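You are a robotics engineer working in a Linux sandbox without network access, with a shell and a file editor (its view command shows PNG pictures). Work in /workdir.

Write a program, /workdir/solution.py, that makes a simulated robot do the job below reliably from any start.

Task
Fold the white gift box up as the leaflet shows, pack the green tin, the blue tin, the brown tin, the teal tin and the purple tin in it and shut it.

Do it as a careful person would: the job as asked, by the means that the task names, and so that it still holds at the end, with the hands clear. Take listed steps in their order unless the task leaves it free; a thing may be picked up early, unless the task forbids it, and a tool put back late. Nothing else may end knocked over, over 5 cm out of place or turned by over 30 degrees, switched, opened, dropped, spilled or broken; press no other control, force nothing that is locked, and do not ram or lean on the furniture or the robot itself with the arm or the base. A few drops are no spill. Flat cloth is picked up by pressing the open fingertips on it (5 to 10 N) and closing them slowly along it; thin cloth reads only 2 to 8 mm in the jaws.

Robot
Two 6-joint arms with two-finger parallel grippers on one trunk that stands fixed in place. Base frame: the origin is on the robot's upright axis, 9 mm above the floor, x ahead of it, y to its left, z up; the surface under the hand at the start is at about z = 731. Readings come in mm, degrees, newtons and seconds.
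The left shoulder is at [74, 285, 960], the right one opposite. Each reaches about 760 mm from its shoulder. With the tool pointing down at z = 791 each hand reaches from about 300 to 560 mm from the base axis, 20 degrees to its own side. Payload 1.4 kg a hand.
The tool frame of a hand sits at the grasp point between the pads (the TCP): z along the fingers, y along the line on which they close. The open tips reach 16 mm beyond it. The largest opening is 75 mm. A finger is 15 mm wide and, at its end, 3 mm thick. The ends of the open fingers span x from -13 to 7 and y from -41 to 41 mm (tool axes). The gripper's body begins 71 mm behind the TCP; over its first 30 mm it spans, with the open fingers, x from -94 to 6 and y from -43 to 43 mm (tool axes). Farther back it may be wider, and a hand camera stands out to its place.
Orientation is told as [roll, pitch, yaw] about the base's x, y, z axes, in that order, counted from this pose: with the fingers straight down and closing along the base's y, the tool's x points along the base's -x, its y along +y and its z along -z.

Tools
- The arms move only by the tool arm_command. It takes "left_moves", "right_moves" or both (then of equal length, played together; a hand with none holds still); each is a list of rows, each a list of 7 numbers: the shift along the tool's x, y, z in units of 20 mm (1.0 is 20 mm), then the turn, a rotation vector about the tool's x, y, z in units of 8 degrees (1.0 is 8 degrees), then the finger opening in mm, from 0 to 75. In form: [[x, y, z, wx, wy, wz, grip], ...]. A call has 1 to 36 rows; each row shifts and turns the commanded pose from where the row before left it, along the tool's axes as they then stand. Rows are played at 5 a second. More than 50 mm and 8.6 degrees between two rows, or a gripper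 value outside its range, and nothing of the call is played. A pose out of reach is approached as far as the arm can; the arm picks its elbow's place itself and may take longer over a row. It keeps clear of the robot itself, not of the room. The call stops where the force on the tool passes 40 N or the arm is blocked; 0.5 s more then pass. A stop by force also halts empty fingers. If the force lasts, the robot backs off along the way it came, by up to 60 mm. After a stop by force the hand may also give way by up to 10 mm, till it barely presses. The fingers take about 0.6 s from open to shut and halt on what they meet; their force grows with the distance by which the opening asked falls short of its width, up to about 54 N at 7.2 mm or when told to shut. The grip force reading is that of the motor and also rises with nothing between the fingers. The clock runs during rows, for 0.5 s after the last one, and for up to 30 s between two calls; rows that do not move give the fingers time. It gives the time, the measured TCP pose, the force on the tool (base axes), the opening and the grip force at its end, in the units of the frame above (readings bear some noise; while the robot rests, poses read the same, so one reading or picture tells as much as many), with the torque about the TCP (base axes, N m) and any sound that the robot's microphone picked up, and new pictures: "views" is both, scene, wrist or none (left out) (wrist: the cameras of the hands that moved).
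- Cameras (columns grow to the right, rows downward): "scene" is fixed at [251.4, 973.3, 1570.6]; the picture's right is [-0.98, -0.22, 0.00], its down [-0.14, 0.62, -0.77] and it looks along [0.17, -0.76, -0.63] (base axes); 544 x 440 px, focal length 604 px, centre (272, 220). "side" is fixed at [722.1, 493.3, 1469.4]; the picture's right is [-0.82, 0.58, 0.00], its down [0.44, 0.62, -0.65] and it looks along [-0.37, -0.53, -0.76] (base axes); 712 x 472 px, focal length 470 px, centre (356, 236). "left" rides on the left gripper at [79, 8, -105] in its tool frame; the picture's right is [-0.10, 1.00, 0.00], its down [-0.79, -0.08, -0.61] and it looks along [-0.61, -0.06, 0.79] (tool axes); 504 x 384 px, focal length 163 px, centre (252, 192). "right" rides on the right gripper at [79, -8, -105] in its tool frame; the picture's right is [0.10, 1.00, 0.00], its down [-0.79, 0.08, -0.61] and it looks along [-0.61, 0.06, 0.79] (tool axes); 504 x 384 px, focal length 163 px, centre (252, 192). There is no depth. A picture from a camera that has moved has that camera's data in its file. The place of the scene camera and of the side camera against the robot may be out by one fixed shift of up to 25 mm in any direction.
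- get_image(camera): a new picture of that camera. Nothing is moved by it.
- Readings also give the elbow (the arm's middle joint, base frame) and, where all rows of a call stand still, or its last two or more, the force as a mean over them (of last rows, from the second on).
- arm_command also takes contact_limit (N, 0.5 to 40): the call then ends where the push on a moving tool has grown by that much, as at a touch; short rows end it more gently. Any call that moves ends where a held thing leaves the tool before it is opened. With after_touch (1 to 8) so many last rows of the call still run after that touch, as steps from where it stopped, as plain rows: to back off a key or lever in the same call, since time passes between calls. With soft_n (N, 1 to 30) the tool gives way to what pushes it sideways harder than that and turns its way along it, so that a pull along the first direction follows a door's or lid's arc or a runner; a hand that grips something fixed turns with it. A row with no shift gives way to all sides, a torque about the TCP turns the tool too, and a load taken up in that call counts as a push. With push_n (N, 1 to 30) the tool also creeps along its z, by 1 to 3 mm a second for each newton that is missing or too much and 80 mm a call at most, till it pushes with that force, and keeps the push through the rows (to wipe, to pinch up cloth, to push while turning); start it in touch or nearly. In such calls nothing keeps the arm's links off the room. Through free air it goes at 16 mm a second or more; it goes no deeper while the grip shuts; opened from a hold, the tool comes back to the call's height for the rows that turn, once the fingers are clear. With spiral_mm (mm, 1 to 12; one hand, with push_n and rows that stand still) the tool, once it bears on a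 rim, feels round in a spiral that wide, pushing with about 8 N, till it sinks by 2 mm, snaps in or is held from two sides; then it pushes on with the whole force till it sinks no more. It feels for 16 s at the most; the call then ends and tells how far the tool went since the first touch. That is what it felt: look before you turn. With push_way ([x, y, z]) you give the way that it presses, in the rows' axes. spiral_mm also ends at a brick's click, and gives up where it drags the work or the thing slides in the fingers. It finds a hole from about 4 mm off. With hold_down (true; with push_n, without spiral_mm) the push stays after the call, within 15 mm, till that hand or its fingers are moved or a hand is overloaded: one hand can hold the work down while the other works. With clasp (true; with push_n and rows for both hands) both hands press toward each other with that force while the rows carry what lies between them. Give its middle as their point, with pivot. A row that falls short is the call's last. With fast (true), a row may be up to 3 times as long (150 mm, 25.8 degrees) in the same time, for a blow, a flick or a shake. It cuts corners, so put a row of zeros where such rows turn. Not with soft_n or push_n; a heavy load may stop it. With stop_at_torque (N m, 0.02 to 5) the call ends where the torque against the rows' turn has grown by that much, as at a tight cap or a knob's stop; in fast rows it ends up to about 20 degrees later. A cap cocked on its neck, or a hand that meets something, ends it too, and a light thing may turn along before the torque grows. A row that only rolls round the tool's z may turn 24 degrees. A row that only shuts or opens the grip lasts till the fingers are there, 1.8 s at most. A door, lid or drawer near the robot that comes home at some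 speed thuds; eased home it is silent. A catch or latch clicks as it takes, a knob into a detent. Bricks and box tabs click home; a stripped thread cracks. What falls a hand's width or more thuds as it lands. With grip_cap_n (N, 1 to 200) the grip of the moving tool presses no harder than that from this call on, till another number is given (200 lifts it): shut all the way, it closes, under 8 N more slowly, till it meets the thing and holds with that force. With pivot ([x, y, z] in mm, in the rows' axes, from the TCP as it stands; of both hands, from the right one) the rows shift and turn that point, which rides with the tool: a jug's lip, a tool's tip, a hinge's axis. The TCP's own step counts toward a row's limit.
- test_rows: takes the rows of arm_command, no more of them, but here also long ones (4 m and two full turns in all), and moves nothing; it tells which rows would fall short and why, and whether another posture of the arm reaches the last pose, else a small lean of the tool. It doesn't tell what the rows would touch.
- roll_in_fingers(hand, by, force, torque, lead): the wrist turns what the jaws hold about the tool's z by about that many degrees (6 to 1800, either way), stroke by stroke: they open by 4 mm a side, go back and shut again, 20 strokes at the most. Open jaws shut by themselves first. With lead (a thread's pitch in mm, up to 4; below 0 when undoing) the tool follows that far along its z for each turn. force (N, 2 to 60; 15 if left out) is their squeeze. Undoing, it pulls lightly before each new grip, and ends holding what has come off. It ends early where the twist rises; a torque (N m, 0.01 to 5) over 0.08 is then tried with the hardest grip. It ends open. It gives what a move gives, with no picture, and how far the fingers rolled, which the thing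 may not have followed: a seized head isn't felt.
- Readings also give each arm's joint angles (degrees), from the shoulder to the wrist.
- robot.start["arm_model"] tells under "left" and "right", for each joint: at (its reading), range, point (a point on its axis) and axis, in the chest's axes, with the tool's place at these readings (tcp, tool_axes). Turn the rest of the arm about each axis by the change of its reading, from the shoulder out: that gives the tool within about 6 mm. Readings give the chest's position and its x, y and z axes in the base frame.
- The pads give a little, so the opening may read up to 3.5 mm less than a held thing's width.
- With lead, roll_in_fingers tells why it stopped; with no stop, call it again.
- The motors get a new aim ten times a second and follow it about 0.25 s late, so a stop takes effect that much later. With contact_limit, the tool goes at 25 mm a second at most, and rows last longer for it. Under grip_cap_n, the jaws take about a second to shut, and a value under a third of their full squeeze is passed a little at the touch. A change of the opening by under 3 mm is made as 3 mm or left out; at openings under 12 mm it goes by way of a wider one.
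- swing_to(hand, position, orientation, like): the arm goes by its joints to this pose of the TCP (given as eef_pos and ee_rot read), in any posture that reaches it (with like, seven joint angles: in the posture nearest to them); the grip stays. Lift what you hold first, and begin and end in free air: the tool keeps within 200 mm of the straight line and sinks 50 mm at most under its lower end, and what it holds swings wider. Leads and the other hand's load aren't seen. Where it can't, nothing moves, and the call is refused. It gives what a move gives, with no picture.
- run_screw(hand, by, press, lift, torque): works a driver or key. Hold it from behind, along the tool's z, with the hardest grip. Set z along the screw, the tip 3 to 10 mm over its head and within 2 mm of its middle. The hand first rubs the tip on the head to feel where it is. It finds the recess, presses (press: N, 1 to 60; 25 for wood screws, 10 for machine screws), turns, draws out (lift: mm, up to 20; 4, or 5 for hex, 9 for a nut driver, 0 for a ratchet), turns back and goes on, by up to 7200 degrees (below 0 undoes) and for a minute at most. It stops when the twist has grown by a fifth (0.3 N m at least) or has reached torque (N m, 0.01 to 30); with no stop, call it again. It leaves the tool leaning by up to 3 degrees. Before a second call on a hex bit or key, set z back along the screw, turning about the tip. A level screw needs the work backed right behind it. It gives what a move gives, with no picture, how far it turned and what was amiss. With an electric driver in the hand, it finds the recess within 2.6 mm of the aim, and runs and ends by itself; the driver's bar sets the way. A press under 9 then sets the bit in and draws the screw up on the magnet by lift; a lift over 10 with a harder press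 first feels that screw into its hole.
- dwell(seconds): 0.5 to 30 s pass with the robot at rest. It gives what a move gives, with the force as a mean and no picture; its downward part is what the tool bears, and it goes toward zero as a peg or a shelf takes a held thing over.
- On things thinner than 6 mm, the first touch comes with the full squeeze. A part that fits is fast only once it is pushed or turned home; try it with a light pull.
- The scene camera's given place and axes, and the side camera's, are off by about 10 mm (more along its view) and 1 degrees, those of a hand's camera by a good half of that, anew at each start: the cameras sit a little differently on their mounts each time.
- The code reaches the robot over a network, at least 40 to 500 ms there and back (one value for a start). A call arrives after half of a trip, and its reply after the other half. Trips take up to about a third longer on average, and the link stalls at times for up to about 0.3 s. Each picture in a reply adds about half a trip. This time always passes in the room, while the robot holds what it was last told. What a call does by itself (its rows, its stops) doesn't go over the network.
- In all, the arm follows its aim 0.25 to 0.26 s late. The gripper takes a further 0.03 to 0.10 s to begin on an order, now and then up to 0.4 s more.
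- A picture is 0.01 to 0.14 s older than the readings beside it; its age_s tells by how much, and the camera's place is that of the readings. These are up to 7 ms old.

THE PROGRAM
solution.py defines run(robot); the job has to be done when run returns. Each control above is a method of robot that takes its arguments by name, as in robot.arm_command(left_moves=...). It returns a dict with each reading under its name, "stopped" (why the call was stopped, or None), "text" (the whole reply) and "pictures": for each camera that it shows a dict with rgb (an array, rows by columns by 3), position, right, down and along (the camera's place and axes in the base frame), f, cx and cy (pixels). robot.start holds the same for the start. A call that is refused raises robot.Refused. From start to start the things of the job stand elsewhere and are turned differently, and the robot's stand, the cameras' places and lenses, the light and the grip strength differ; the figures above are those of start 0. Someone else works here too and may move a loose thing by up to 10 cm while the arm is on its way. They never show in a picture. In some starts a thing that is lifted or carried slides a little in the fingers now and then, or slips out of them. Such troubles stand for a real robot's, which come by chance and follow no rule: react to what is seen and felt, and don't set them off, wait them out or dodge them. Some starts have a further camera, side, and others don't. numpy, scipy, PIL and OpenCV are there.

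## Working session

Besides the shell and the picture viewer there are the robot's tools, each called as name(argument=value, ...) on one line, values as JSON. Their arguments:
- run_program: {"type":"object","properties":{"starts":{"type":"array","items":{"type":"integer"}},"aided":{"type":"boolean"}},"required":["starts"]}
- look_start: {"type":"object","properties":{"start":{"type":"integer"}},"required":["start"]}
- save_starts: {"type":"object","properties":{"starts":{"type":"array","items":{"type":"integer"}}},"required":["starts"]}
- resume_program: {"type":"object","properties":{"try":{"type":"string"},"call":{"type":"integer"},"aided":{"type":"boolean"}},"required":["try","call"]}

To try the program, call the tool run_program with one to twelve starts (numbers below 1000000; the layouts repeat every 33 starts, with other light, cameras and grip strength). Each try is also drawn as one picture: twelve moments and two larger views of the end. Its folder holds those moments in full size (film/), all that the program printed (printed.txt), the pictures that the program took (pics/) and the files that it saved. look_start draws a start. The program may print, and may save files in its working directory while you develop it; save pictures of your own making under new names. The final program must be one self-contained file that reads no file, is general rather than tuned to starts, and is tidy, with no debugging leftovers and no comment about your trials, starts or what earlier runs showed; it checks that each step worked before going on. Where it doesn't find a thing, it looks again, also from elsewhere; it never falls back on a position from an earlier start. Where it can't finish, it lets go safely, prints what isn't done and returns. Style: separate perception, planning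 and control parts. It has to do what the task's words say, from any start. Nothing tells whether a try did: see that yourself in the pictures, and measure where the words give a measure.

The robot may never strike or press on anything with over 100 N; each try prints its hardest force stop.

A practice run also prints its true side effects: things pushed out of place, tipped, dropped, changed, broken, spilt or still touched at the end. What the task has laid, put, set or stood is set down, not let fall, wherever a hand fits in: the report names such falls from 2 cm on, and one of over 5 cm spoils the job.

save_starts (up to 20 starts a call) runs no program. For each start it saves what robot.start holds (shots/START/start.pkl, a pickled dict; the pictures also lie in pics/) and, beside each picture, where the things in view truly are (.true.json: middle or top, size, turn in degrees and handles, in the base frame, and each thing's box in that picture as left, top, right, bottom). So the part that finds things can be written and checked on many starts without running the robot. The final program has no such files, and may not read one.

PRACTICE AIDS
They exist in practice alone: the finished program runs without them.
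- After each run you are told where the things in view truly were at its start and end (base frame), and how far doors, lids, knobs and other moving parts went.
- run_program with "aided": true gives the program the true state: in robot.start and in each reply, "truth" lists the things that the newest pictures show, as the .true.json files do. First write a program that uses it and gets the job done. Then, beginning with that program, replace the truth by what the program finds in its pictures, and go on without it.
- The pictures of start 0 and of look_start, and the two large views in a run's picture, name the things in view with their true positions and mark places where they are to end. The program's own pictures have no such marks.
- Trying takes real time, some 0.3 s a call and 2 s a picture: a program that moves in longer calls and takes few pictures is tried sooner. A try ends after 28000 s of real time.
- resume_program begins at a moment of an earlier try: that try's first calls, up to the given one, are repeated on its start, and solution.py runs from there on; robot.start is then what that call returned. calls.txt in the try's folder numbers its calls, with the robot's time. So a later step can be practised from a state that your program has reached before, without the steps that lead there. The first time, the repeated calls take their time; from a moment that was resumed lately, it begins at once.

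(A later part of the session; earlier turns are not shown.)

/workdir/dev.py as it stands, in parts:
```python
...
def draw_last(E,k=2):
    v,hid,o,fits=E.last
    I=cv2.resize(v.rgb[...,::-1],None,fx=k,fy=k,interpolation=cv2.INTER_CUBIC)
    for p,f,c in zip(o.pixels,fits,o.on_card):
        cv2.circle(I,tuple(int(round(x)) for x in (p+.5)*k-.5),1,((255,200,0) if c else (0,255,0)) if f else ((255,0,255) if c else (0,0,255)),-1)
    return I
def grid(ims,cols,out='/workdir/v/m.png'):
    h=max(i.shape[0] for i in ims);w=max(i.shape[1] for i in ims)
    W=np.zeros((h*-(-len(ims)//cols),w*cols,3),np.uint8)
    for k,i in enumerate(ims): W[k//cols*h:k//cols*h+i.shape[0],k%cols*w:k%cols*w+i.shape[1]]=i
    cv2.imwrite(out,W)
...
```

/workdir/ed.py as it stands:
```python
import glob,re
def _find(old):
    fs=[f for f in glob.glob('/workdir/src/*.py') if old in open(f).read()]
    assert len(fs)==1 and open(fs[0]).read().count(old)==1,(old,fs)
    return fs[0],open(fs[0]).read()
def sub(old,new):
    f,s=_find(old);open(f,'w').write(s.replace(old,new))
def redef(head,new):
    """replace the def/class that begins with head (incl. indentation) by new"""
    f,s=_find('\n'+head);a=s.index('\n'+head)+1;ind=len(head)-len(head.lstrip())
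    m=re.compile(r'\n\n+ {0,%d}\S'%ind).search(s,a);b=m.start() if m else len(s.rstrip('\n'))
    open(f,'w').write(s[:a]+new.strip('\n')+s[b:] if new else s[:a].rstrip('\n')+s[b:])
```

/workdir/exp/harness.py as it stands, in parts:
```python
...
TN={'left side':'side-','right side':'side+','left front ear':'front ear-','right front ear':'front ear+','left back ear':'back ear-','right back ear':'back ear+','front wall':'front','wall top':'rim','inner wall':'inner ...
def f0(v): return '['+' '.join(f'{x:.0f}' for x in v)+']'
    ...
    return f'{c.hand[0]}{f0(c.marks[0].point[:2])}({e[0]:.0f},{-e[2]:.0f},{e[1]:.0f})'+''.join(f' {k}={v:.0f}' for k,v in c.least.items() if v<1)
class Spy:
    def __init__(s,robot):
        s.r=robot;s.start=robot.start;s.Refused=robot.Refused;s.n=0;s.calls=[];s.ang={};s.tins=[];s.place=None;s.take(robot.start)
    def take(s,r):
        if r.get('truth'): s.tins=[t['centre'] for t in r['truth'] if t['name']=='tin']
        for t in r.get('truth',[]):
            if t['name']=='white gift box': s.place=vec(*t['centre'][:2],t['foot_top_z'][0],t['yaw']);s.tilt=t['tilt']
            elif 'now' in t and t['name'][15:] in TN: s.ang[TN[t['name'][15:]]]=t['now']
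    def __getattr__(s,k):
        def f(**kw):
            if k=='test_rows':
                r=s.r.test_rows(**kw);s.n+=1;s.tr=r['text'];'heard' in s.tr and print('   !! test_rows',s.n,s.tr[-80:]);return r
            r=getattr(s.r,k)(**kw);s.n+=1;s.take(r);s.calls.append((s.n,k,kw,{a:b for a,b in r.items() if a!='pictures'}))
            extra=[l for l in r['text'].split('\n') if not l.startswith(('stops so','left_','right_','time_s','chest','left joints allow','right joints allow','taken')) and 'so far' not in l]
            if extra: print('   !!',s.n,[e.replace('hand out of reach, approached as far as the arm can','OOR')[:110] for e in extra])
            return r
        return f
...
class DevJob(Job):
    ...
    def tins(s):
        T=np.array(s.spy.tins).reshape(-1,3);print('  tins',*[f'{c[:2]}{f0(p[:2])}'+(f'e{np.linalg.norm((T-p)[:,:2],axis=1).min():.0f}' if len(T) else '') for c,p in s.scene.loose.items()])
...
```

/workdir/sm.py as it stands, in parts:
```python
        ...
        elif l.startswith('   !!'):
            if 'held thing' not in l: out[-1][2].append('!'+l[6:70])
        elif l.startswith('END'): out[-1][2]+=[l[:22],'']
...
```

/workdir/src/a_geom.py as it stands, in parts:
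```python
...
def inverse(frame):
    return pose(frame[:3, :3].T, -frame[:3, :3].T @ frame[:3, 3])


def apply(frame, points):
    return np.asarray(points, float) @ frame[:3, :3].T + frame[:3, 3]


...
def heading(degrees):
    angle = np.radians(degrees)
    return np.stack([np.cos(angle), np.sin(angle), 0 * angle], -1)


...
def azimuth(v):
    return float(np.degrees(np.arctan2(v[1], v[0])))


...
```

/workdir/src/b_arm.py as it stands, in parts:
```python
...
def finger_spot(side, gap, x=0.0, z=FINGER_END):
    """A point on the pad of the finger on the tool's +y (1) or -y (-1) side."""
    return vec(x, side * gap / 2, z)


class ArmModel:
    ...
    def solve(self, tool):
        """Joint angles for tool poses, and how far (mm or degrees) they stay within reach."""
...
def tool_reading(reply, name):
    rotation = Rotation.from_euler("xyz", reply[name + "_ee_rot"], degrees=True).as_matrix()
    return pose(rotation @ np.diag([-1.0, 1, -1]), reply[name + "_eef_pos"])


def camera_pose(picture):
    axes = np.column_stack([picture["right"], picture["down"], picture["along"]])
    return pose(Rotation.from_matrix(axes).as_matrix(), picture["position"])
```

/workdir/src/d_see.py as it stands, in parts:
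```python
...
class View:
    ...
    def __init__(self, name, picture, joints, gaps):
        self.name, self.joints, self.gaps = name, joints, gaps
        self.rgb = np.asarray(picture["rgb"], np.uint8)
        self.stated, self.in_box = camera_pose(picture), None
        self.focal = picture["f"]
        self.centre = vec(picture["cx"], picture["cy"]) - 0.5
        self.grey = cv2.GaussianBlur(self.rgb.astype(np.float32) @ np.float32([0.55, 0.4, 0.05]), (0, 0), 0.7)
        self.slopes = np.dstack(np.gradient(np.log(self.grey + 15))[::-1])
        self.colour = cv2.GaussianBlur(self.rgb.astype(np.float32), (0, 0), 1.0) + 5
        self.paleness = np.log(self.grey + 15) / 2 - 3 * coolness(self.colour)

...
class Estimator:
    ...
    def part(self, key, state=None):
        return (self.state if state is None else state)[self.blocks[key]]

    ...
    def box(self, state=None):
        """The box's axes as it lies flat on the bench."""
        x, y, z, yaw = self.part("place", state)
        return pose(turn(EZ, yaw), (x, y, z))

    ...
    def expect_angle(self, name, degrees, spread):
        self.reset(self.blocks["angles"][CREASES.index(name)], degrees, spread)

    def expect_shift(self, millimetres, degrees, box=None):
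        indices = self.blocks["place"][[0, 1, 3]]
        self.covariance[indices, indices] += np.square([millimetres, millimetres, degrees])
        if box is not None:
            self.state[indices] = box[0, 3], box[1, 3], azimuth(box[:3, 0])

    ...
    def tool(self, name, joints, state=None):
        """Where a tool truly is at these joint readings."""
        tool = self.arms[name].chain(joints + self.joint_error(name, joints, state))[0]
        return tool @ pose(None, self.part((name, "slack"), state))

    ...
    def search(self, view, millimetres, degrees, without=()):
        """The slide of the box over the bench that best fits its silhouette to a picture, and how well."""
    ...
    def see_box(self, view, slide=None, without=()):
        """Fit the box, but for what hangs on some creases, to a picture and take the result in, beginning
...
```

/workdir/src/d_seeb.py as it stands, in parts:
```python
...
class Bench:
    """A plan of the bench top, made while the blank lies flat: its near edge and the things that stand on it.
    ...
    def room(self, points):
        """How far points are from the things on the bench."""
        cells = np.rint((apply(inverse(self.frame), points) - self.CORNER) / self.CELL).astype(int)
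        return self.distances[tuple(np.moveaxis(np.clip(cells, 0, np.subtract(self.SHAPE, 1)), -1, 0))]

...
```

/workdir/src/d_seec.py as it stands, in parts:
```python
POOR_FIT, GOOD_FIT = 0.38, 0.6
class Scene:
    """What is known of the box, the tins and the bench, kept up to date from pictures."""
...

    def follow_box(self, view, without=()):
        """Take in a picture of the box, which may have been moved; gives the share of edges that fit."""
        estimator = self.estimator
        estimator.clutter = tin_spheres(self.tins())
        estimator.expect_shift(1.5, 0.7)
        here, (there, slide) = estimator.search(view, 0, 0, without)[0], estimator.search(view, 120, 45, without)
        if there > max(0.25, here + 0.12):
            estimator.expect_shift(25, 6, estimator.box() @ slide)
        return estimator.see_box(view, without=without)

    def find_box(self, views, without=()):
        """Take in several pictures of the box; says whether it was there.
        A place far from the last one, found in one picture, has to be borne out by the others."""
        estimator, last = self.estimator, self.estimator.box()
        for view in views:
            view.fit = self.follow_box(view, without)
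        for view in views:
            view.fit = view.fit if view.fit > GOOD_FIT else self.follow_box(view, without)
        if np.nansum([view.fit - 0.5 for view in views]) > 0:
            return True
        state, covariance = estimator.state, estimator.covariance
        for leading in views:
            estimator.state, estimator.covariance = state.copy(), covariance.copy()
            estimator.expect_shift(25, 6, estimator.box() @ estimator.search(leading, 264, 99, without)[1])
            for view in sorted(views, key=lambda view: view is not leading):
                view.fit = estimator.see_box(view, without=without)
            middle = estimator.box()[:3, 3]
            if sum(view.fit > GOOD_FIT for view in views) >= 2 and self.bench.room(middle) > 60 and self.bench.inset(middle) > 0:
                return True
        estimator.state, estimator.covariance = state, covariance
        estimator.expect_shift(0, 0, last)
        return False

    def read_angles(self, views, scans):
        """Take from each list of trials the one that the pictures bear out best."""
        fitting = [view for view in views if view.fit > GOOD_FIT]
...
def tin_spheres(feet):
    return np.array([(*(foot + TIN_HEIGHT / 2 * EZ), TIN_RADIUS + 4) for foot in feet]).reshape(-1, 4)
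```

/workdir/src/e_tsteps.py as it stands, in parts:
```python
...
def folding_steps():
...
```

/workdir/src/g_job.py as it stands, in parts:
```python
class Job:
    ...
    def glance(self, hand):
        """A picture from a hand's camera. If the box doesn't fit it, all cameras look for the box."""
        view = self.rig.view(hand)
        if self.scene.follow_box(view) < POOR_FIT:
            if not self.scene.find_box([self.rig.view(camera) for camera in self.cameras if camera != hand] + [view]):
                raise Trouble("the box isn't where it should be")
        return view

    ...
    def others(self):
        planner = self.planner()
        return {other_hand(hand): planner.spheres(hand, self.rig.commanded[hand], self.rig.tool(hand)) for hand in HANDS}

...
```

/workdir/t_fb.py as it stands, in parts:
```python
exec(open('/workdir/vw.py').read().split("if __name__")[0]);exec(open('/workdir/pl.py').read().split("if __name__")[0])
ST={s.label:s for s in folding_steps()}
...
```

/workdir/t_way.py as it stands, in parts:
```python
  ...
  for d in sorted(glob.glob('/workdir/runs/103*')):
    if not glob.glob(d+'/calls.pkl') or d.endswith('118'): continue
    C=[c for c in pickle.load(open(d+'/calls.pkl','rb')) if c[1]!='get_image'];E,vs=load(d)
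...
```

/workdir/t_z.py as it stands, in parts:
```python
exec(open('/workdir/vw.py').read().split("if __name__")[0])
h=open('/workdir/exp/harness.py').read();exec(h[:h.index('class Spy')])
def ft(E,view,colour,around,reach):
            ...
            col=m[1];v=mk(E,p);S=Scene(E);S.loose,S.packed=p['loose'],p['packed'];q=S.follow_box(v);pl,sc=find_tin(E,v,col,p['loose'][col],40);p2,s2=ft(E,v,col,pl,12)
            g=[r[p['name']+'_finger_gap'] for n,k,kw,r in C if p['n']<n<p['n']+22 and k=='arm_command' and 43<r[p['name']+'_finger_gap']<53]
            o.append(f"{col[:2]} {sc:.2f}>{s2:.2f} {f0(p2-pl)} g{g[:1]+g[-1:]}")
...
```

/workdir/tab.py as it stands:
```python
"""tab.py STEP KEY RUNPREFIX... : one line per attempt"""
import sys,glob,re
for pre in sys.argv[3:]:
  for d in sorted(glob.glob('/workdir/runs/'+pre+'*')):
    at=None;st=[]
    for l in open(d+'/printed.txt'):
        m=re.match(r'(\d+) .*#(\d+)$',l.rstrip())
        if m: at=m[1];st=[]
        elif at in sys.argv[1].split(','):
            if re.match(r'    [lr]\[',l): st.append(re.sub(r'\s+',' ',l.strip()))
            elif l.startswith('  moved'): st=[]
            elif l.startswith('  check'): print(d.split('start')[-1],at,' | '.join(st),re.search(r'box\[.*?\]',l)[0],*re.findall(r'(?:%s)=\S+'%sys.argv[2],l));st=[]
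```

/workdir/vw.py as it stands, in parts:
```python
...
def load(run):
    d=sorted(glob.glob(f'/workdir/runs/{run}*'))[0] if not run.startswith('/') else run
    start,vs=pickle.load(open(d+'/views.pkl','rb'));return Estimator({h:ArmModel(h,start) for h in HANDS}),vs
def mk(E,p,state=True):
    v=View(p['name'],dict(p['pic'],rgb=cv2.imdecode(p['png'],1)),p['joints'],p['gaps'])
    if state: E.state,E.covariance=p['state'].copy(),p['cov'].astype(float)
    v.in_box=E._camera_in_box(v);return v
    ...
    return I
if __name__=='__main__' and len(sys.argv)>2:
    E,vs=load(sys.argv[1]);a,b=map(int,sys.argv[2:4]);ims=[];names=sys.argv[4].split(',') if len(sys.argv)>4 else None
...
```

```bash
cd /workdir && sed -i "s/'right joints allow','taken'/'right joints allow','taken','head pan'/" exp/harness.py && sed -i "s/if 'held thing' not in l:/if 'held thing' not in l and 'head pan' not in l:/" sm.py && python3 sm.py 108_start162 | cut -c1-900; sed -n '/^5 /,$p' runs/108_start144/printed.txt | cut -c1-170 | head -50; python3 tab.py 5 'front ear+' 108 103 | cut -c1-150
```

```text
== 108_start162  0#20 G[367 -44 8] [green] (s+5 s-2) (s+11) | 1 2 3 4 5 6 7 8 9 10 11 12 13#528 G[395 146 16] (lid-0) () | 14#629 () G[364 107 8] (lid7) (back37/42 lid18/13) | 15#755 G[406 47 40] (back35 lid11 wing+96) | 16#817 G[454 -13 35] [teal] (back28 wing-89) | 17#897 G[405 25 -0] (back21 flap80) | 18#951 <the green tin isn't where it should be> <the purple tin isn't where it should be> <stopped in row 5 (left hand): the held thing left the tool; > () | 19#1131 (be+79/89 be-80/89 back88 lid92) END 2187s 498M cpu 312  | 
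5 folding front ear+ #210
    l[0 115](20,-0,0) #213  0.2
    r[108 -132](-29,2,-7) #220 
  check #237 box[355 141 746 -26] err[-7 -4 -2 -1] front ear+=71/71
6 folding front ear- #237
  goal [375 121 2] []
    r[0 -118](-0,-0,0) #243  -0.2 0.0
    r[0 -165](-30,-0,0) #261  -0.5 -0.0
  moved #273 box[370 122 746 -1] err[-7 -5 -2 -0]
    l[0 115](-0,-0,0) #276  -0.0
    r[-108 -132](-44,-4,11) #283 
  check #300 box[369 121 745 -1] err[-8 -6 -3 -0] front ear-=80/82
7 folding back ear+ #300
    r[0 -160](-40,-0,0) #303  -0.3
    l[108 132](75,-0,0) #310 
  check #327 box[369 121 745 -1] err[-8 -6 -3 -0] back ear+=84/82
8 folding back ear- #327
    r[0 -115](-0,-0,0) #330  -0.8
    l[-108 132](74,-11,-14) #337 
  check #354 box[369 120 745 -1] err[-8 -7 -3 -0] back ear-=86/84
9 raising the front wall #354
  goal [369 100 3] []
    r[0 -165](-45,-0,0) #360  -0.1 -0.3
  moved #372 box[367 108 745 1] err[-8 -6 -3 -1]
    l[94 60](-90,30,-1) #375 
    r[20 -202](0,10,42) #390 
  check #420 box[364 110 745 -0] err[-7 -8 -3 -1] front=8/3 rim=38/40 inner=-2/-0
    l[94 45](90,-0,1) #423 
    r[20 -187](0,32,42) #438 
  check #470 box[358 110 744 -1] err[-7 -7 -4 -1] front=8/4 rim=33/47 inner=2/-0
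    l[-94 60](-90,30,1) #473 
    r[-50 -188](-0,-0,42) #488 
  check #520 box[355 112 744 -1] err[-7 -7 -4 -1] front=7/5 rim=48/52 inner=-2/1
    l[94 60](-90,30,-1) #523 
    r[50 -185](-0,-0,42) #536 
  check #570 box[348 113 745 -2] err[-7 -7 -3 -1] front=6/4 rim=49/52 inner=-1/0
    l[94 60](-90,-0,-1) #573 
    r[20 -184](0,32,42) #586 
  check #618 box[341 114 745 -3] err[-7 -6 -3 -1] front=6/4 rim=49/52 inner=-1/0
  goal [391 94 5] []
    r[0 -165](-15,-0,0) #624  2.6 -0.6
  moved #636 box[384 95 745 4] err[-7 -9 -3 -1] rim=49/40
    l[94 60](-90,30,-1) #639 
    r[50 -184](0,32,42) #654 
  check #684 box[379 97 745 4] err[-7 -6 -3 -0] front=6/4 rim=49/53 inner=-1/0
  goal [359 117 16] []
    r[0 -50](-45,-0,0) #692  -0.4 -0.5
  moved #704 box[368 109 745 8] err[-7 -7 -3 -1]
    l[94 60](-90,30,-1) #707 
    r[50 -184](-0,-0,42) #722 
136 5 l[0 115](40,-0,0) #245 0.0 | r[108 -132](-90,-15,0) #252 box[396 26 728 15]
142 5 r[-190 -116](-30,-0,0) #231 [-317 -282 -1] box[448 136 729 30]
142 5 l[0 115](60,-0,0) #290 0.2 | r[108 -132](-90,-15,0) #297 box[386 119 730 11]
144 5 l[0 115](20,-0,0) #213 0.2 | r[108 -132](-29,2,-7) #220 box[355 141 746 -26]
145 5 l[0 115](60,-0,0) #219 1.5 | r[109 -132](-90,-15,0) #226 box[387 93 727 12]
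154 5 r[-40 -160](140,-0,0) #349 0.6 | l[108 -132](-60,15,0) #356 box[357 143 749 16]
154 5 r[0 115](60,42,0) #378 -0.2 | l[103 -134](-105,15,0) #385 box[356 144 749 15]
154 5 l[0 115](60,-0,0) #407 0.6 | r[102 -134](-90,-15,0) #414 box[356 144 749 15]
155 5 l[0 115](60,-0,0) #423 0.9 | r[108 -132](-75,-0,0) #430 box[382 -9 731 8]
156 5 l[0 115](60,-0,0) #309 0.1 | r[108 -132](-60,-15,0) #316 box[373 192 738 -6]
158 5 l[0 115](60,-0,0) #241 -0.5 | r[108 -132](-90,-15,0) #248 box[387 68 743 11]
161 5 l[0 115](60,-0,0) #226 0.3 | r[108 -132](-90,-15,0) #233 box[418 49 735 8]
162 5 l[0 160](40,-0,0) #283 -0.1 | r[108 -132](-75,-0,0) #290 box[368 -36 732 10]
102 5 l[0 115](60,-0,0) #404 1.5 | r[108 -132](-90,-15,0) #411 box[387 78 747 6]
105 5 l[0 115](60,-0,0) #310 1.2 | r[108 -132](-75,-15,0) reach=0 #319 box[431 74 743 -2]
108 5 r[-40 -160](140,-0,0) #265 0.1 | l[108 -132](-60,15,0) other arm=-0 #272 box[399 149 743 1]
110 5 l[0 160](40,-0,0) #596 0.4 | r[109 -132](-60,15,0) #603 box[373 16 744 15]
115 5  box[426 60 739 11]
115 5 l[0 115](-0,-0,0) #395 0.5 | r[109 -132](-90,-30,0) #402 box[416 60 739 9]
117 5 r[-40 -115](-0,42,0) #196 -1.4 | l[108 -132](-90,15,0) #203 box[387 257 737 6]
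117 5 r[-40 -160](20,34,0) #225 -0.8 | l[104 -134](-45,15,0) #232 box[387 257 737 6]
118 5 l[0 115](60,-0,0) #274 0.9 | r[109 -132](-75,-30,0) #283 box[431 82 738 -1]
120 5 l[0 160](60,-0,0) #230 1.1 | r[108 -132](-90,-0,0) #237 box[416 -0 739 6]
124 5 l[0 115](40,-0,0) #350 1.3 | r[108 -132](-105,-30,0) #357 box[408 39 726 20]
126 5 r[-40 0](40,34,0) #254 0.2 | l[108 -132](-90,15,0) #261 box[390 185 732 9]
126 5 r[-40 -160](20,34,0) #281 -0.6 | l[106 -133](-45,15,0) #288 box[389 187 732 8]
127 5 l[0 115](60,-0,0) #340 1.2 | r[108 -132](-90,-15,0) #347 box[424 66 735 7]
130 5 l[0 115](60,-0,0) #298 0.1 | r[109 -132](-90,-15,0) reach=-0 #305 box[381 98 738 11]
```

```bash
cd /workdir && sed -n '/^16 /,/^18 /p;/^19 /,$p' runs/108_start156/printed.txt | cut -c1-190 | head -36; grep -h "check" runs/10[38]*/printed.txt -B4 | grep -A4 "^[5-8] fold" | grep -o "ear[+-]=[0-9]*/[0-9]*" | sed 's/.*=//' | sort -t/ -k2 -n | tr '\n' ' '
```

```text
16 folding wing- #722
  goal [384 76 25] []
    l[-92 0](-90,-0,0) #725 
  moved #743 box[386 77 738 25] err[-14 3 -1 1] front ear+=80/90 front ear-=79/90
    r[-45 -20](-0,-0,12) #746  -0.5
    l[-113 217](-86,1,-3) #753 
  check #776 box[385 79 738 25] err[-15 5 -1 1] front ear+=80/90 front ear-=79/90 back=42/39 lid=9/13 wing-=92/92
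17 folding the flap #776
    r[-45 -45](-0,-0,12) #779  -0.4
    l[0 252](-0,40,42) trunk=-0 #786 
  check #811 box[384 81 738 25] err[-16 7 -1 1] front ear+=80/90 front ear-=80/90 back=40/35 lid=8/13 flap=74/73
18 pack #811
19 shutting the lid #967
  goal [434 60 1] []
    r[0 -93](-0,15,0) #970 
  moved #990 box[429 62 738 3] err[-14 4 -1 1] front ear+=80/90 front ear-=79/90
    l[0 250](0,15,-50) #993 
     miss [3.1 5.5 6. ]
     miss [3.2 6.1 5.1]
     miss [ -5.5   1.5 -10.5]
    r[0 4](-0,30,-4) #998 
  check #1034 box[434 64 739 4] err[-14 5 -0 0] front ear+=80/90 front ear-=79/90 back ear+=79/90 rim=79/91 inner=100/88 back=54/54 lid=57/56 flap=72/26
    l[0 91](-0,-0,-50) #1037 
     miss [ -8.7 -45.6 -43.5]
    r[0 4](-0,30,-4) #1042 
shutting the lid: something is in the way
  check #1066 box[435 56 739 4] err[-15 5 -0 0] front ear+=80/90 front ear-=79/90 back ear+=79/99 rim=79/91 inner=100/88 back=55/54 lid=57/57 flap=71/26
  goal [405 36 0] []
    r[0 -93](-0,15,0) #1071 
  moved #1091 box[408 33 739 -0] err[-16 4 -0 1] front ear+=80/90 front ear-=79/90 back ear+=79/86 rim=79/92 inner=100/87 flap=71/26
    l[0 90](-0,-0,-50) #1094 
     miss [ -5.2 -43.1 -35.2]
    r[0 4](0,15,-4) #1099 
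shutting the lid: something is in the way
  check #1125 box[409 25 739 -1] err[-16 5 -0 0] front ear+=80/90 front ear-=79/90 back ear+=79/107 rim=79/92 inner=100/87 back=55/54 lid=56/57 flap=71/26
    l[0 91](-0,-0,-50) #1128 
3/4 6/8 7/8 71/71 76/77 76/77 78/78 78/79 78/79 80/79 81/79 81/79 78/80 78/80 78/80 78/80 79/80 79/80 80/80 81/80 81/80 82/80 82/80 75/81 78/81 80/81 81/81 82/81 82/81 82/81 83/81 83/81 83/81 83/81 84/81 86/81 78/82 79/82 79/82 79/82 79/82 80/82 80/82 80/82 81/82 83/82 84/82 84/82 84/82 84/82 85/82 79/83 81/83 83/83 83/83 83/83 84/83 80/84 81/84 81/84 82/84 82/84 83/84 84/84 84/84 84/84 84/84 85/84 86/84 84/85 85/85 85/85 93/85 93/85 93/85 85/86 87/86 90/87 92/88 
```

```bash
cd /workdir && python3 tr2.py 108_start156 786 806 993 1060 | cut -c1-190; python3 vw.py 108_start156 1034 1066
```

```text
788 arm 6 l[-6 224 169][-6 281 187]F[-1 -1 1] r[-50 -48 -0][-50 -48 -0]F[-1 -0 17] [400 74 740 24 0]
790 arm 1 l[-4 226 167][-4 283 185]F[-0 -1 0] 
792 arm 1 l[-3 225 170][-3 282 186]F[-0 -2 1] 
794 arm 8 l[-3 246 185][-3 252 186]F[-1 3 1] r[-50 -48 -1][-50 -48 -1]F[-1 -0 18]  lid=17 flap=45
796 arm 20 l[-4 276 123][-4 277 128]F[-1 -0 -0] r[-50 -48 -1][-50 -48 -1]F[-0 -1 18]  lid=11 flap=123
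797 dwe 0 
799 arm 15 l[-35 205 197][-35 222 213]F[1 1 -1] r[-50 -47 -0][-50 -47 -0]F[-1 1 17]  lid=13 flap=73
801 arm 3 r[-50 -44 4][-50 -44 4]F[2 0 1] 
803 arm 26 l[78 254 238][137 210 237]F[1 1 -2]  back=35
805 arm 7 r[-52 -44 73][-52 -44 73]F[-0 -0 -1] 
995 arm 30 l[-9 65 70][-10 97 31]F[-2 3 5] [443 56 740 2 0] lid=52 back=91 back ear-=90 back ear+=90
997 arm 22 r[-3 -72 231][-3 2 231]F[4 5 2] 
1000 arm 7 l[-10 67 66][-10 99 27]F[-2 2 3] r[-6 -73 173][-5 1 173]F[2 2 0]  lid=58
1002 arm 1 r[-5 -73 175][-5 2 174]F[-3 -6 -2] 
1004 arm 1 r[-3 -70 180][-4 4 179]F[-3 -3 -1] 
1006 arm 1 r[-4 -73 177][-4 2 176]F[-4 -4 -2] 
1008 arm 10 l[-10 68 60][-11 100 23]F[-1 -0 2] r[-8 -120 96][-7 -47 110]F[4 4 1]  lid=66
1010 arm 3 l[-7 69 60][-8 102 23]F[3 1 -0] r[-8 -113 65][-7 -57 86]F[-0 0 2]  lid=75
1012 arm 8 l[-10 67 61][-11 99 24]F[2 4 -0] r[-12 -81 72][-11 -56 82]F[-3 -6 1]  lid=81 back=86 flap=84
1013 dwe 0 
1015 arm 4 l[-8 69 61][-9 102 23]F[-2 3 1] r[-1 -79 62][-1 -56 76]F[-3 -6 10] [448 59 740 4 0] lid=83 inner=93 rim=86
1017 arm 7 l[-7 69 60][-8 102 23]F[-0 1 1] r[-4 -113 59][-4 -54 56]F[-4 -4 4] [448 60 740 4 0] lid=85 back=91 flap=46
1019 arm 3 l[-10 71 55][-11 104 18]F[-0 -1 1] 
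1021 arm 6 l[-13 119 75][-15 152 38]F[3 -1 -2] 
1023 arm 7 r[-6 -113 47][-6 -53 45]F[-1 -1 16]  lid=90 inner=89 rim=90 flap=-0
1024 dwe 0 
1026 arm 21 r[-4 -72 179][-4 2 173]F[-5 -6 -3]  lid=60 back=71 back ear-=88 flap=19
1028 arm 24 r[-91 -453 237][-148 -405 237]F[2 -0 1] [448 59 740 4 0] lid=56 back=53 flap=26
1030 arm 19 l[-68 272 238][7 283 238]F[-1 0 -1] 
1036 arm 14 l[-7 93 178][-7 93 178]F[3 1 1]  back ear+=86
1039 arm 20 l[-0 59 113][-2 85 72]F[-1 5 17] [450 51 740 4 0] lid=64 back=63 wing-=90 back ear-=93 back ear+=95
1041 arm 22 r[-5 -72 229][-4 3 229]F[-7 -5 -3]  back=65 back ear-=98 wing+=89 back ear+=99
1044 arm 7 l[1 57 113][-1 83 72]F[-2 3 17] r[-6 -68 175][-6 6 176]F[4 3 1]  wing-=88
1046 arm 1 r[-6 -69 176][-6 6 176]F[-2 -1 -1]  back ear-=100
1048 arm 1 r[-4 -69 179][-4 5 180]F[4 4 1] 
1050 arm 10 l[1 59 105][-0 86 64]F[-1 3 14] r[9 -71 137][3 -1 163]F[0 4 6]  lid=62 back=68 back ear-=107
1052 arm 3 r[7 -65 139][1 4 167]F[2 2 2]  back ear-=110
1054 arm 3 l[2 61 110][-0 88 68]F[1 1 -0]  back ear-=101
1056 arm 7 r[-34 -89 189][-40 -21 217]F[2 1 -0]  back ear-=88
1058 arm 6 l[-1 106 132][-4 134 90]F[1 1 -1]  lid=57 back=54
1060 arm 21 r[-113 -449 237][-168 -399 237]F[1 0 0] 
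```

View /workdir/v/m.png

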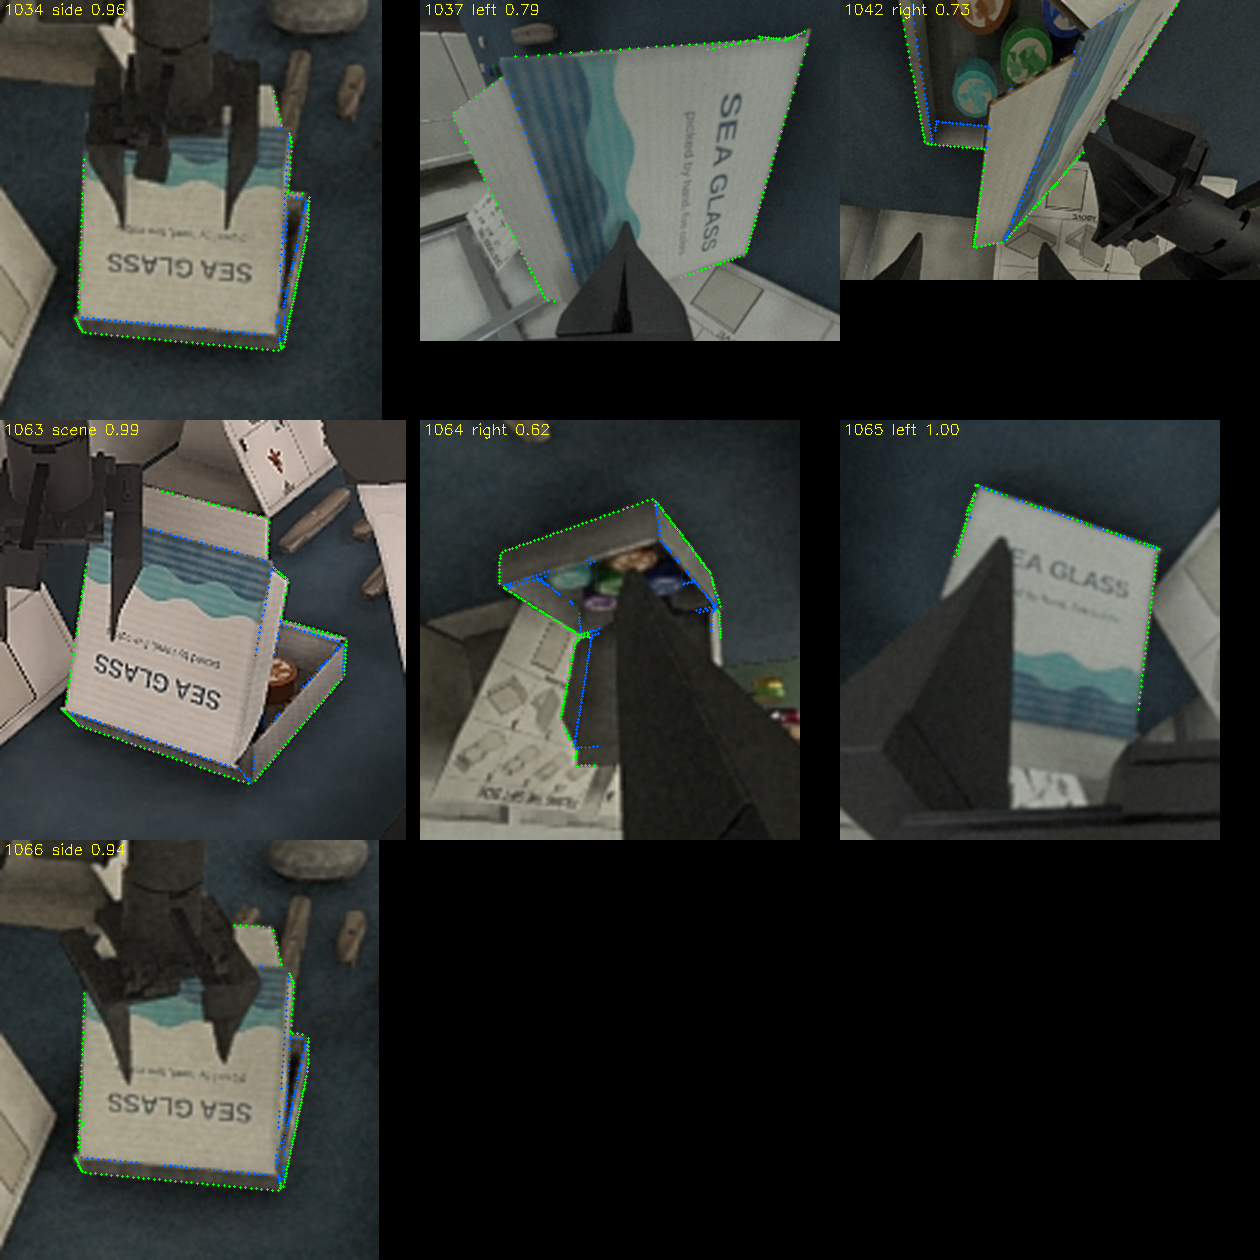

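```bash
cd /workdir && for d in runs/10[38]_*; do n=$(sed -n '/^19 /,$p' $d/printed.txt | grep -m1 "r\[0 4\]" | sed 's/.*#//'); [ -n "$n" ] && python3 - $d $n <<'E'
import sys,pickle
exec(open('/workdir/vw.py').read().split("if __name__")[0])
h=open('/workdir/exp/harness.py').read();exec(h[:h.index('class Spy')])
d='/workdir/'+sys.argv[1];n0=int(sys.argv[2]);C=pickle.load(open(d+'/calls.pkl','rb'));E,vs=load(d);ang={};out=[]
nd=[n for n,k,kw,r in C if n>n0 and k=='dwell'][0]
for n,k,kw,r in C:
    for t in r.get('truth',[]):
        if 'now' in t and t['name'][15:] in TN: ang[TN[t['name'][15:]]]=t['now']
    if n in (nd-3,nd,nd+2):
        p=([p for p in vs if p['n']>n]+vs[-1:])[0];E.state=p['state'];x='right'
        T=inverse(E.box())@E.tool(x,E.arms[x].solve(tool_reading(r,x))[0]);g=r[x+'_finger_gap']
        fresh=any('flap' in t['name'] for t in r['truth'])
        out.append(''.join(f0(apply(T,finger_spot(s,g,4))[1:]) for s in (-1,1))+f" {ang['back']:.0f}+{ang['lid']:.0f} f={ang['flap']:.0f}"+'?'*(not fresh))
print(d[-3:],*out,sep=' | ')
E
done
```

```text
102 | [-116 68][-60 89] 82+64 f=114 | [-76 77][-51 86] 86+56 f=122 | [-75 48][-52 62] 87+56 f=109
105 | [-108 68][-52 89] 91+73 f=79 | [-79 77][-53 87] 86+80 f=103 | [-82 47][-58 61] 86+88 f=104
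110 | [-116 73][-60 94] 91+72 f=79 | [-83 82][-57 92] 85+78 f=97 | [-86 52][-62 65] 86+87 f=99
115 | [-110 69][-54 90] 91+73 f=80 | [-81 78][-55 88] 86+80 f=94 | [-84 49][-60 62] 87+88 f=98
117 | [-116 67][-60 88] 91+75 f=79 | [-83 75][-58 85] 89+78 f=88 | [-84 48][-60 62] 88+88 f=92
118 | [-112 67][-56 89] 47+53 f=91? | [-67 80][-42 90] 47+53 f=91? | [-70 51][-47 65] 47+53 f=91?
120 | [-110 73][-54 95] 91+72 f=80 | [-77 85][-53 95] 85+78 f=104 | [-82 54][-59 67] 86+86 f=104
124 | [-112 70][-56 92] 91+72 f=79 | [-83 79][-57 89] 87+77 f=100 | [-86 49][-63 63] 87+87 f=100
126 | [-110 66][-54 88] 91+74 f=80 | [-81 76][-55 86] 86+80 f=98 | [-84 45][-60 58] 87+89 f=98
127 | [-115 67][-58 88] 80+63 f=109 | [-75 78][-50 87] 86+52 f=115 | [-74 50][-51 64] 87+52 f=89
130 | [-112 72][-57 94] 91+71 f=79 | [-83 80][-56 90] 85+79 f=93 | [-85 50][-62 63] 86+87 f=102
136 | [-111 70][-54 92] 91+73 f=79 | [-80 78][-55 88] 87+78 f=99 | [-84 48][-60 62] 87+87 f=99
142 | [-111 69][-54 91] 91+72 f=80 | [-81 78][-56 88] 85+80 f=104 | [-85 49][-61 62] 86+88 f=104
145 | [-110 68][-54 89] 91+73 f=80 | [-81 77][-56 86] 86+80 f=100 | [-85 47][-61 60] 87+88 f=100
154 | [-111 63][-55 85] 91+75 f=80 | [-80 71][-54 81] 87+81 f=95 | [-81 45][-58 58] 87+89 f=97
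155 | [-112 70][-56 91] 91+73 f=80 | [-81 78][-56 87] 88+78 f=96 | [-84 48][-60 61] 87+88 f=98
156 | [-113 65][-57 86] 91+75 f=73 | [-82 72][-56 82] 86+81 f=84 | [-79 62][-56 76] 86+83 f=85
158 | [-112 70][-55 92] 91+73 f=79 | [-83 77][-57 87] 87+78 f=97 | [-86 49][-62 62] 87+88 f=98
162 | [-110 67][-55 88] 91+73 f=80 | [-81 76][-56 85] 86+80 f=100 | [-84 49][-60 63] 86+88 f=101Traceback (most recent call last):
  File "<stdin>", line 4, in <module>
FileNotFoundError: [Errno 2] No such file or directory: '/workdir/runs/103_start108/calls.pkl'
```

```bash
cd /workdir && sed -n '/^14 /,$p' runs/108_start161/printed.txt | cut -c1-190 | head -16; python3 tr2.py 108_start161 519 545 | cut -c1-190
```

```text
14 raising the back wall #494
    r[-45 -20](-30,-0,25) #497  0.2
    l[35 356](-0,40,-24) #504 
  check #523 box[397 113 737 -31] err[-29 66 2 -38] front ear+=79/90 front ear-=80/90 back=42/42 lid=12/12
15 folding wing+ #523
  goal [407 33 37] []
folding wing+: the box isn't where it should be
Not done from folding wing+ on: the box is nowhere to be seen
END 1359s 432M cpu 172s calls 575 views 130 every row is in reach
                                                                                                                                                                                              
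519 arm 25 r[-116 -434 237][-169 -381 236]F[3 -2 2] [426 47 737 7 0]
525 arm 3 r[230 -452 236][156 -452 236]F[-1 0 -1] 
527 arm 16 l[-113 7 90][-73 7 90]F[-1 1 1] [514 -152 763 34 16] lid=11 back=32 back ear-=82 back ear+=82
533 arm 16 l[-234 191 238][-195 255 239]F[0 -2 -2] [519 -166 760 31 14]
539 arm 20 r[-50 -247 207][-88 -182 207]F[1 -3 -2] 
545 arm 20 r[230 -452 235][155 -453 236]F[1 0 0] 
```

```bash
cd /workdir && cat > t_lk.py <<'E'
"""t_lk.py RUN a b without... : replay of find_box on views a..b"""
exec(open('/workdir/vw.py').read().split("if __name__")[0])
E,vs=load(sys.argv[1]);a,b=map(int,sys.argv[2:4]);ps=[p for p in vs if a<=p['n']<=b];views=[mk(E,p,p is ps[0]) for p in ps];S=Scene(E);S.loose,S.packed=ps[0]['loose'],ps[0]['packed']
wo=sys.argv[4:];ims=[]
print('true',ps[0]['place'],{k:round(v) for k,v in ps[0]['ang'].items()},'\nest',E.part('place'),E.part('angles'))
for v in views:
    E.clutter=tin_spheres(S.tins());h=E.search(v,0,0,wo)[0];t,sl=E.search(v,120,45,wo);q=S.follow_box(v,wo)
    print(v.name,f'here {h:.2f} there {t:.2f}',sl[:2,3],azimuth(sl[:3,0]).round(),f'fit {q:.2f}',E.part('place'));ims.append(draw_last(E,1))
grid(ims,2)
E
python3 t_lk.py 108_start161 520 523 back lid
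```

```text
true [426.  47. 735.   7.] {'side-': 88, 'back ear-': 84, 'front ear-': 90, 'back': 42, 'wing-': 1, 'inner': 98, 'front': 89, 'rim': 81, 'lid': 12, 'wing+': 1, 'flap': 0, 'back ear+': 84, 'side+': 89, 'front ear+': 90} 
est [418.   50.4 736.5   7.3] [89.8 87.5 78.8 79.7 82.7 80.  89.3 80.6 98.8 42.  20.  -0.   0.  -0. ]Traceback (most recent call last):
  File "/workdir/t_lk.py", line 8, in <module>
    print(v.name,f'here {h:.2f} there {t:.2f}',sl[:2,3],azimuth(sl[:3,0]).round(),f'fit {q:.2f}',E.part('place'));ims.append(draw_last(E,1))
                                                        ^^^^^^^^^^^^^^^^^^^^^^^
AttributeError: 'float' object has no attribute 'round'
```

View /workdir/v/m.png

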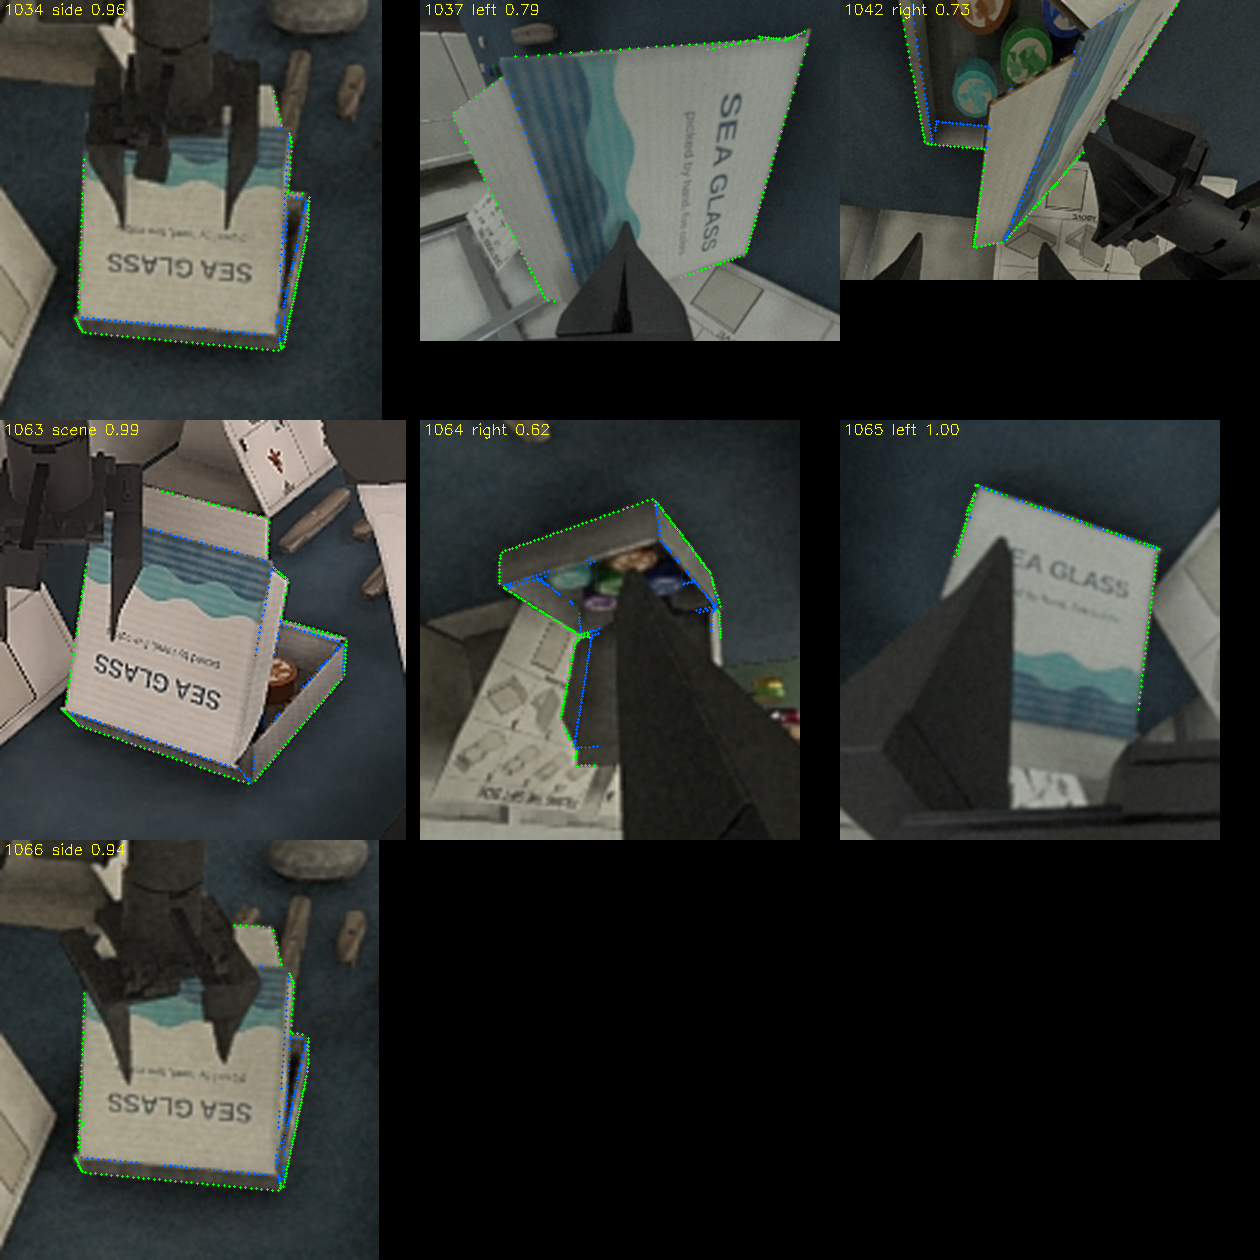

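```bash
cd /workdir && sed -i 's/azimuth(sl\[:3,0\]).round()/round(azimuth(sl[:3,0]))/' t_lk.py && cat >> t_lk.py <<'E'
if wo:
    for k in wo: E.expect_angle(k,ps[0]['ang'][k],3)
    for v in views:
        h=E.search(v,0,0)[0];t,sl=E.search(v,120,45);q=S.follow_box(v)
        print(v.name,f'here {h:.2f} there {t:.2f}',sl[:2,3],round(azimuth(sl[:3,0])),f'fit {q:.2f}',E.part('place'))
E
python3 t_lk.py 108_start161 520 523 back lid
```

```text
true [426.  47. 735.   7.] {'side-': 88, 'back ear-': 84, 'front ear-': 90, 'back': 42, 'wing-': 1, 'inner': 98, 'front': 89, 'rim': 81, 'lid': 12, 'wing+': 1, 'flap': 0, 'back ear+': 84, 'side+': 89, 'front ear+': 90} 
est [418.   50.4 736.5   7.3] [89.8 87.5 78.8 79.7 82.7 80.  89.3 80.6 98.8 42.  20.  -0.   0.  -0. ]
scene here 0.46 there 0.44 [ 0.4 -4. ] 1 fit 0.92 [418.   51.6 736.5   7.9]
right here 0.57 there 0.56 [ 0.4 -4. ] 0 fit 0.94 [417.2  51.6 736.5   7.6]
left here 0.12 there 0.47 [-32.1 107.2] -13 fit 0.39 [371.3 153.6 736.5  -5.4]
side here -0.24 there 0.58 [  57.2 -100.9] 13 fit 0.92 [420.   50.8 736.5   7.8]
scene here 0.33 there 0.33 [0. 0.] 0 fit 0.95 [418.8  51.4 736.5   7.8]
right here 0.35 there 0.35 [-4. -4.] -1 fit 0.93 [417.8  52.  736.5   7.3]
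left here 0.26 there 0.26 [ 0.  -0.6] 1 fit 0.82 [418.1  53.2 736.5   7.4]
side here 0.47 there 0.47 [ 0. -4.] 0 fit 0.95 [418.5  52.6 736.5   7.9]
```

```bash
cd /workdir && python3 - <<'E'
exec(open('/workdir/ed.py').read())
redef("    def follow_box(",'''
    def follow_box(self, view, without=()):
        """Take in a picture of the box where it is thought to be; gives the share of edges that fit."""
        self.estimator.clutter = tin_spheres(self.tins())
        self.estimator.expect_shift(1.5, 0.7)
        view.fit = self.estimator.see_box(view, without=without)
        return view.fit

    def other_places(self, views, without=(), reach=120):
        """The pictures that seem to show the box elsewhere, each with the pose that it suggests."""
        estimator, places = self.estimator, []
        estimator.clutter = tin_spheres(self.tins())
        for view in views:
            here = estimator.search(view, 0, 0, without)[0]
            there, slide = estimator.search(view, reach, 0.375 * reach, without)
            if there > max(0.25, here + 0.12):
                places.append((view, estimator.box() @ slide))
        return places
''')
redef("    def find_box(",'''
    def find_box(self, views, without=()):
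        """Take in several pictures of the box; says whether it was there.
        A new place that one picture suggests has to be borne out by the others."""
        estimator = self.estimator
        state, covariance = estimator.state, estimator.covariance

        def support(leading=None, box=None):
            estimator.state, estimator.covariance = state.copy(), covariance.copy()
            if leading:
                estimator.expect_shift(25, 6, box)
            for view in sorted(views, key=lambda view: view is not leading):
                self.follow_box(view, without)
            fits = np.array([view.fit if view.fit > GOOD_FIT else self.follow_box(view, without) for view in views])
            if leading and ((fits > GOOD_FIT).sum() < 2 or self.bench.room(box[:3, 3]) < 40):
                return -np.inf
            return np.nansum(fits - 0.5) - 0.1 * bool(leading)

        for reach in (120, 264):
            places = self.other_places(views, without, reach)
            if support(*places and max([(), *places], key=lambda place: support(*place))) > 0:
                return True
            estimator.state, estimator.covariance = state, covariance
        return False
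''')
sub("""        if self.scene.follow_box(view) < POOR_FIT:""","""        if self.scene.other_places([view]) or self.scene.follow_box(view) < POOR_FIT:""")
sub("        self.stated, self.in_box = camera_pose(picture), None\n","        self.stated, self.in_box, self.fit = camera_pose(picture), None, np.nan\n")
E
cat > t_all.py <<'E'
"""replay every look of runs through find_box, optionally with a false prior"""
exec(open('/workdir/vw.py').read().split("if __name__")[0])
ST={s.label:s for s in folding_steps()};rng=np.random.default_rng(1);shift=float(sys.argv[1]);every=int(sys.argv[2])
for d in sorted(sum((glob.glob(f'/workdir/runs/{r}*') for r in sys.argv[3:]),[])):
    try: E,vs=load(d)
    except Exception: continue
    ck=pickle.load(open(d+'/0.ck','rb'));B=Bench.__new__(Bench);B.frame=ck['frame'];B.distances=ck['dist'].astype('f4')
    nc=len({p['name'] for p in vs});i=0;out=[];cnt=0;t0=time.process_time();e0=None
    while i<len(vs):
        g=vs[i:i+nc]
        if len({p['name'] for p in g})==nc and g[-1]['n']-g[0]['n']<nc and g[0]['n']>20:
            i+=nc;cnt+=1
            if cnt%every: continue
            views=[mk(E,p,p is g[0]) for p in g];S=Scene(E);S.bench=B;S.loose,S.packed=g[0]['loose'],g[0]['packed']
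            st=ST.get(g[0]['doing']);wo=st.scans[0][0] if st else ()
            if shift:
                E.state[[0,1]]+=heading(rng.uniform(0,360))[:2]*shift*rng.uniform(.2,1);E.state[3]+=rng.uniform(-1,1)*shift/5
            ok=S.find_box(views,wo);e=(E.part('place')-g[-1]['place'])[[0,1,3]]
            e0=e if e0 is None else e0
            if not ok or (np.abs(e-e0)>(9,9,4)).any(): out.append(f"\n   {g[0]['n']} {g[0]['doing']} {ok} {e} {[round(v.fit,2) for v in views]}".replace('np.float64',''))
        else: i+=1
    print(d[-12:],cnt,f'{(time.process_time()-t0)/max(1,cnt//every):.1f}s',e0,*out,flush=True)
E
(timeout 570 python3 t_all.py 0 1 108 > v/a.txt 2>&1 &) ; timeout 570 python3 t_all.py 100 3 108 > v/b.txt 2>&1; cat v/a.txt v/b.txt
```

```text
108_start136 26 0.7s [11.3 -2.  -0.3]
108_start142 30 0.7s [-12.2  11.2   1. ]
108_start144 22 0.8s [-4.8 -1.7 -0.5]
108_start145 25 0.7s [-7.8  5.5  1. ]
108_start154 36 0.8s [ 1.9 -5.1 -1.1]
108_start155 28 0.7s [5.2 7.3 1.8]
108_start136 26 1.4s [10.5 -2.7 -0.6]
108_start142 30 1.3s [-12.2  10.7   0.5]
108_start144 22 1.4s [-5.9 -4.3 -0.4]
108_start145 25 1.2s [-9.6  6.   1.7]
108_start154 36 1.3s [-0.3 -4.6 -0.5]
108_start155 28 1.3s [5.  8.4 1.3]
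108_start156 35 1.8s [-12.    4.1   0.8] 
   719 folding wing+ False [-14.2 -53.2 -11. ] [(0.26), (0.42), (0.36), (0.33)] 
   1122 shutting the lid True [ -9.8  10.3 -89.4] [(0.77), (0.87), (0.57), (0.74)] 
   1211 shutting the lid False [-67.6  83.9 -18.9] [(0.11), (0.34), (0.19), (0.32)]
108_start158 24 1.4s [12.6  5.   0.9]
108_start161 22 2.1s [-3.6  3.7  0.7] 
   540 folding wing+ False [-41.7 255.4 -55.4] [(0.08), (0.2), (0.14), (0.16)] 
   562 folding wing+ False [-68.5 200.6 -81.3] [(0.14), (0.16), (0.21), (0.19)]
108_start162 34 1.3s [4.5 7.  1.4]
```

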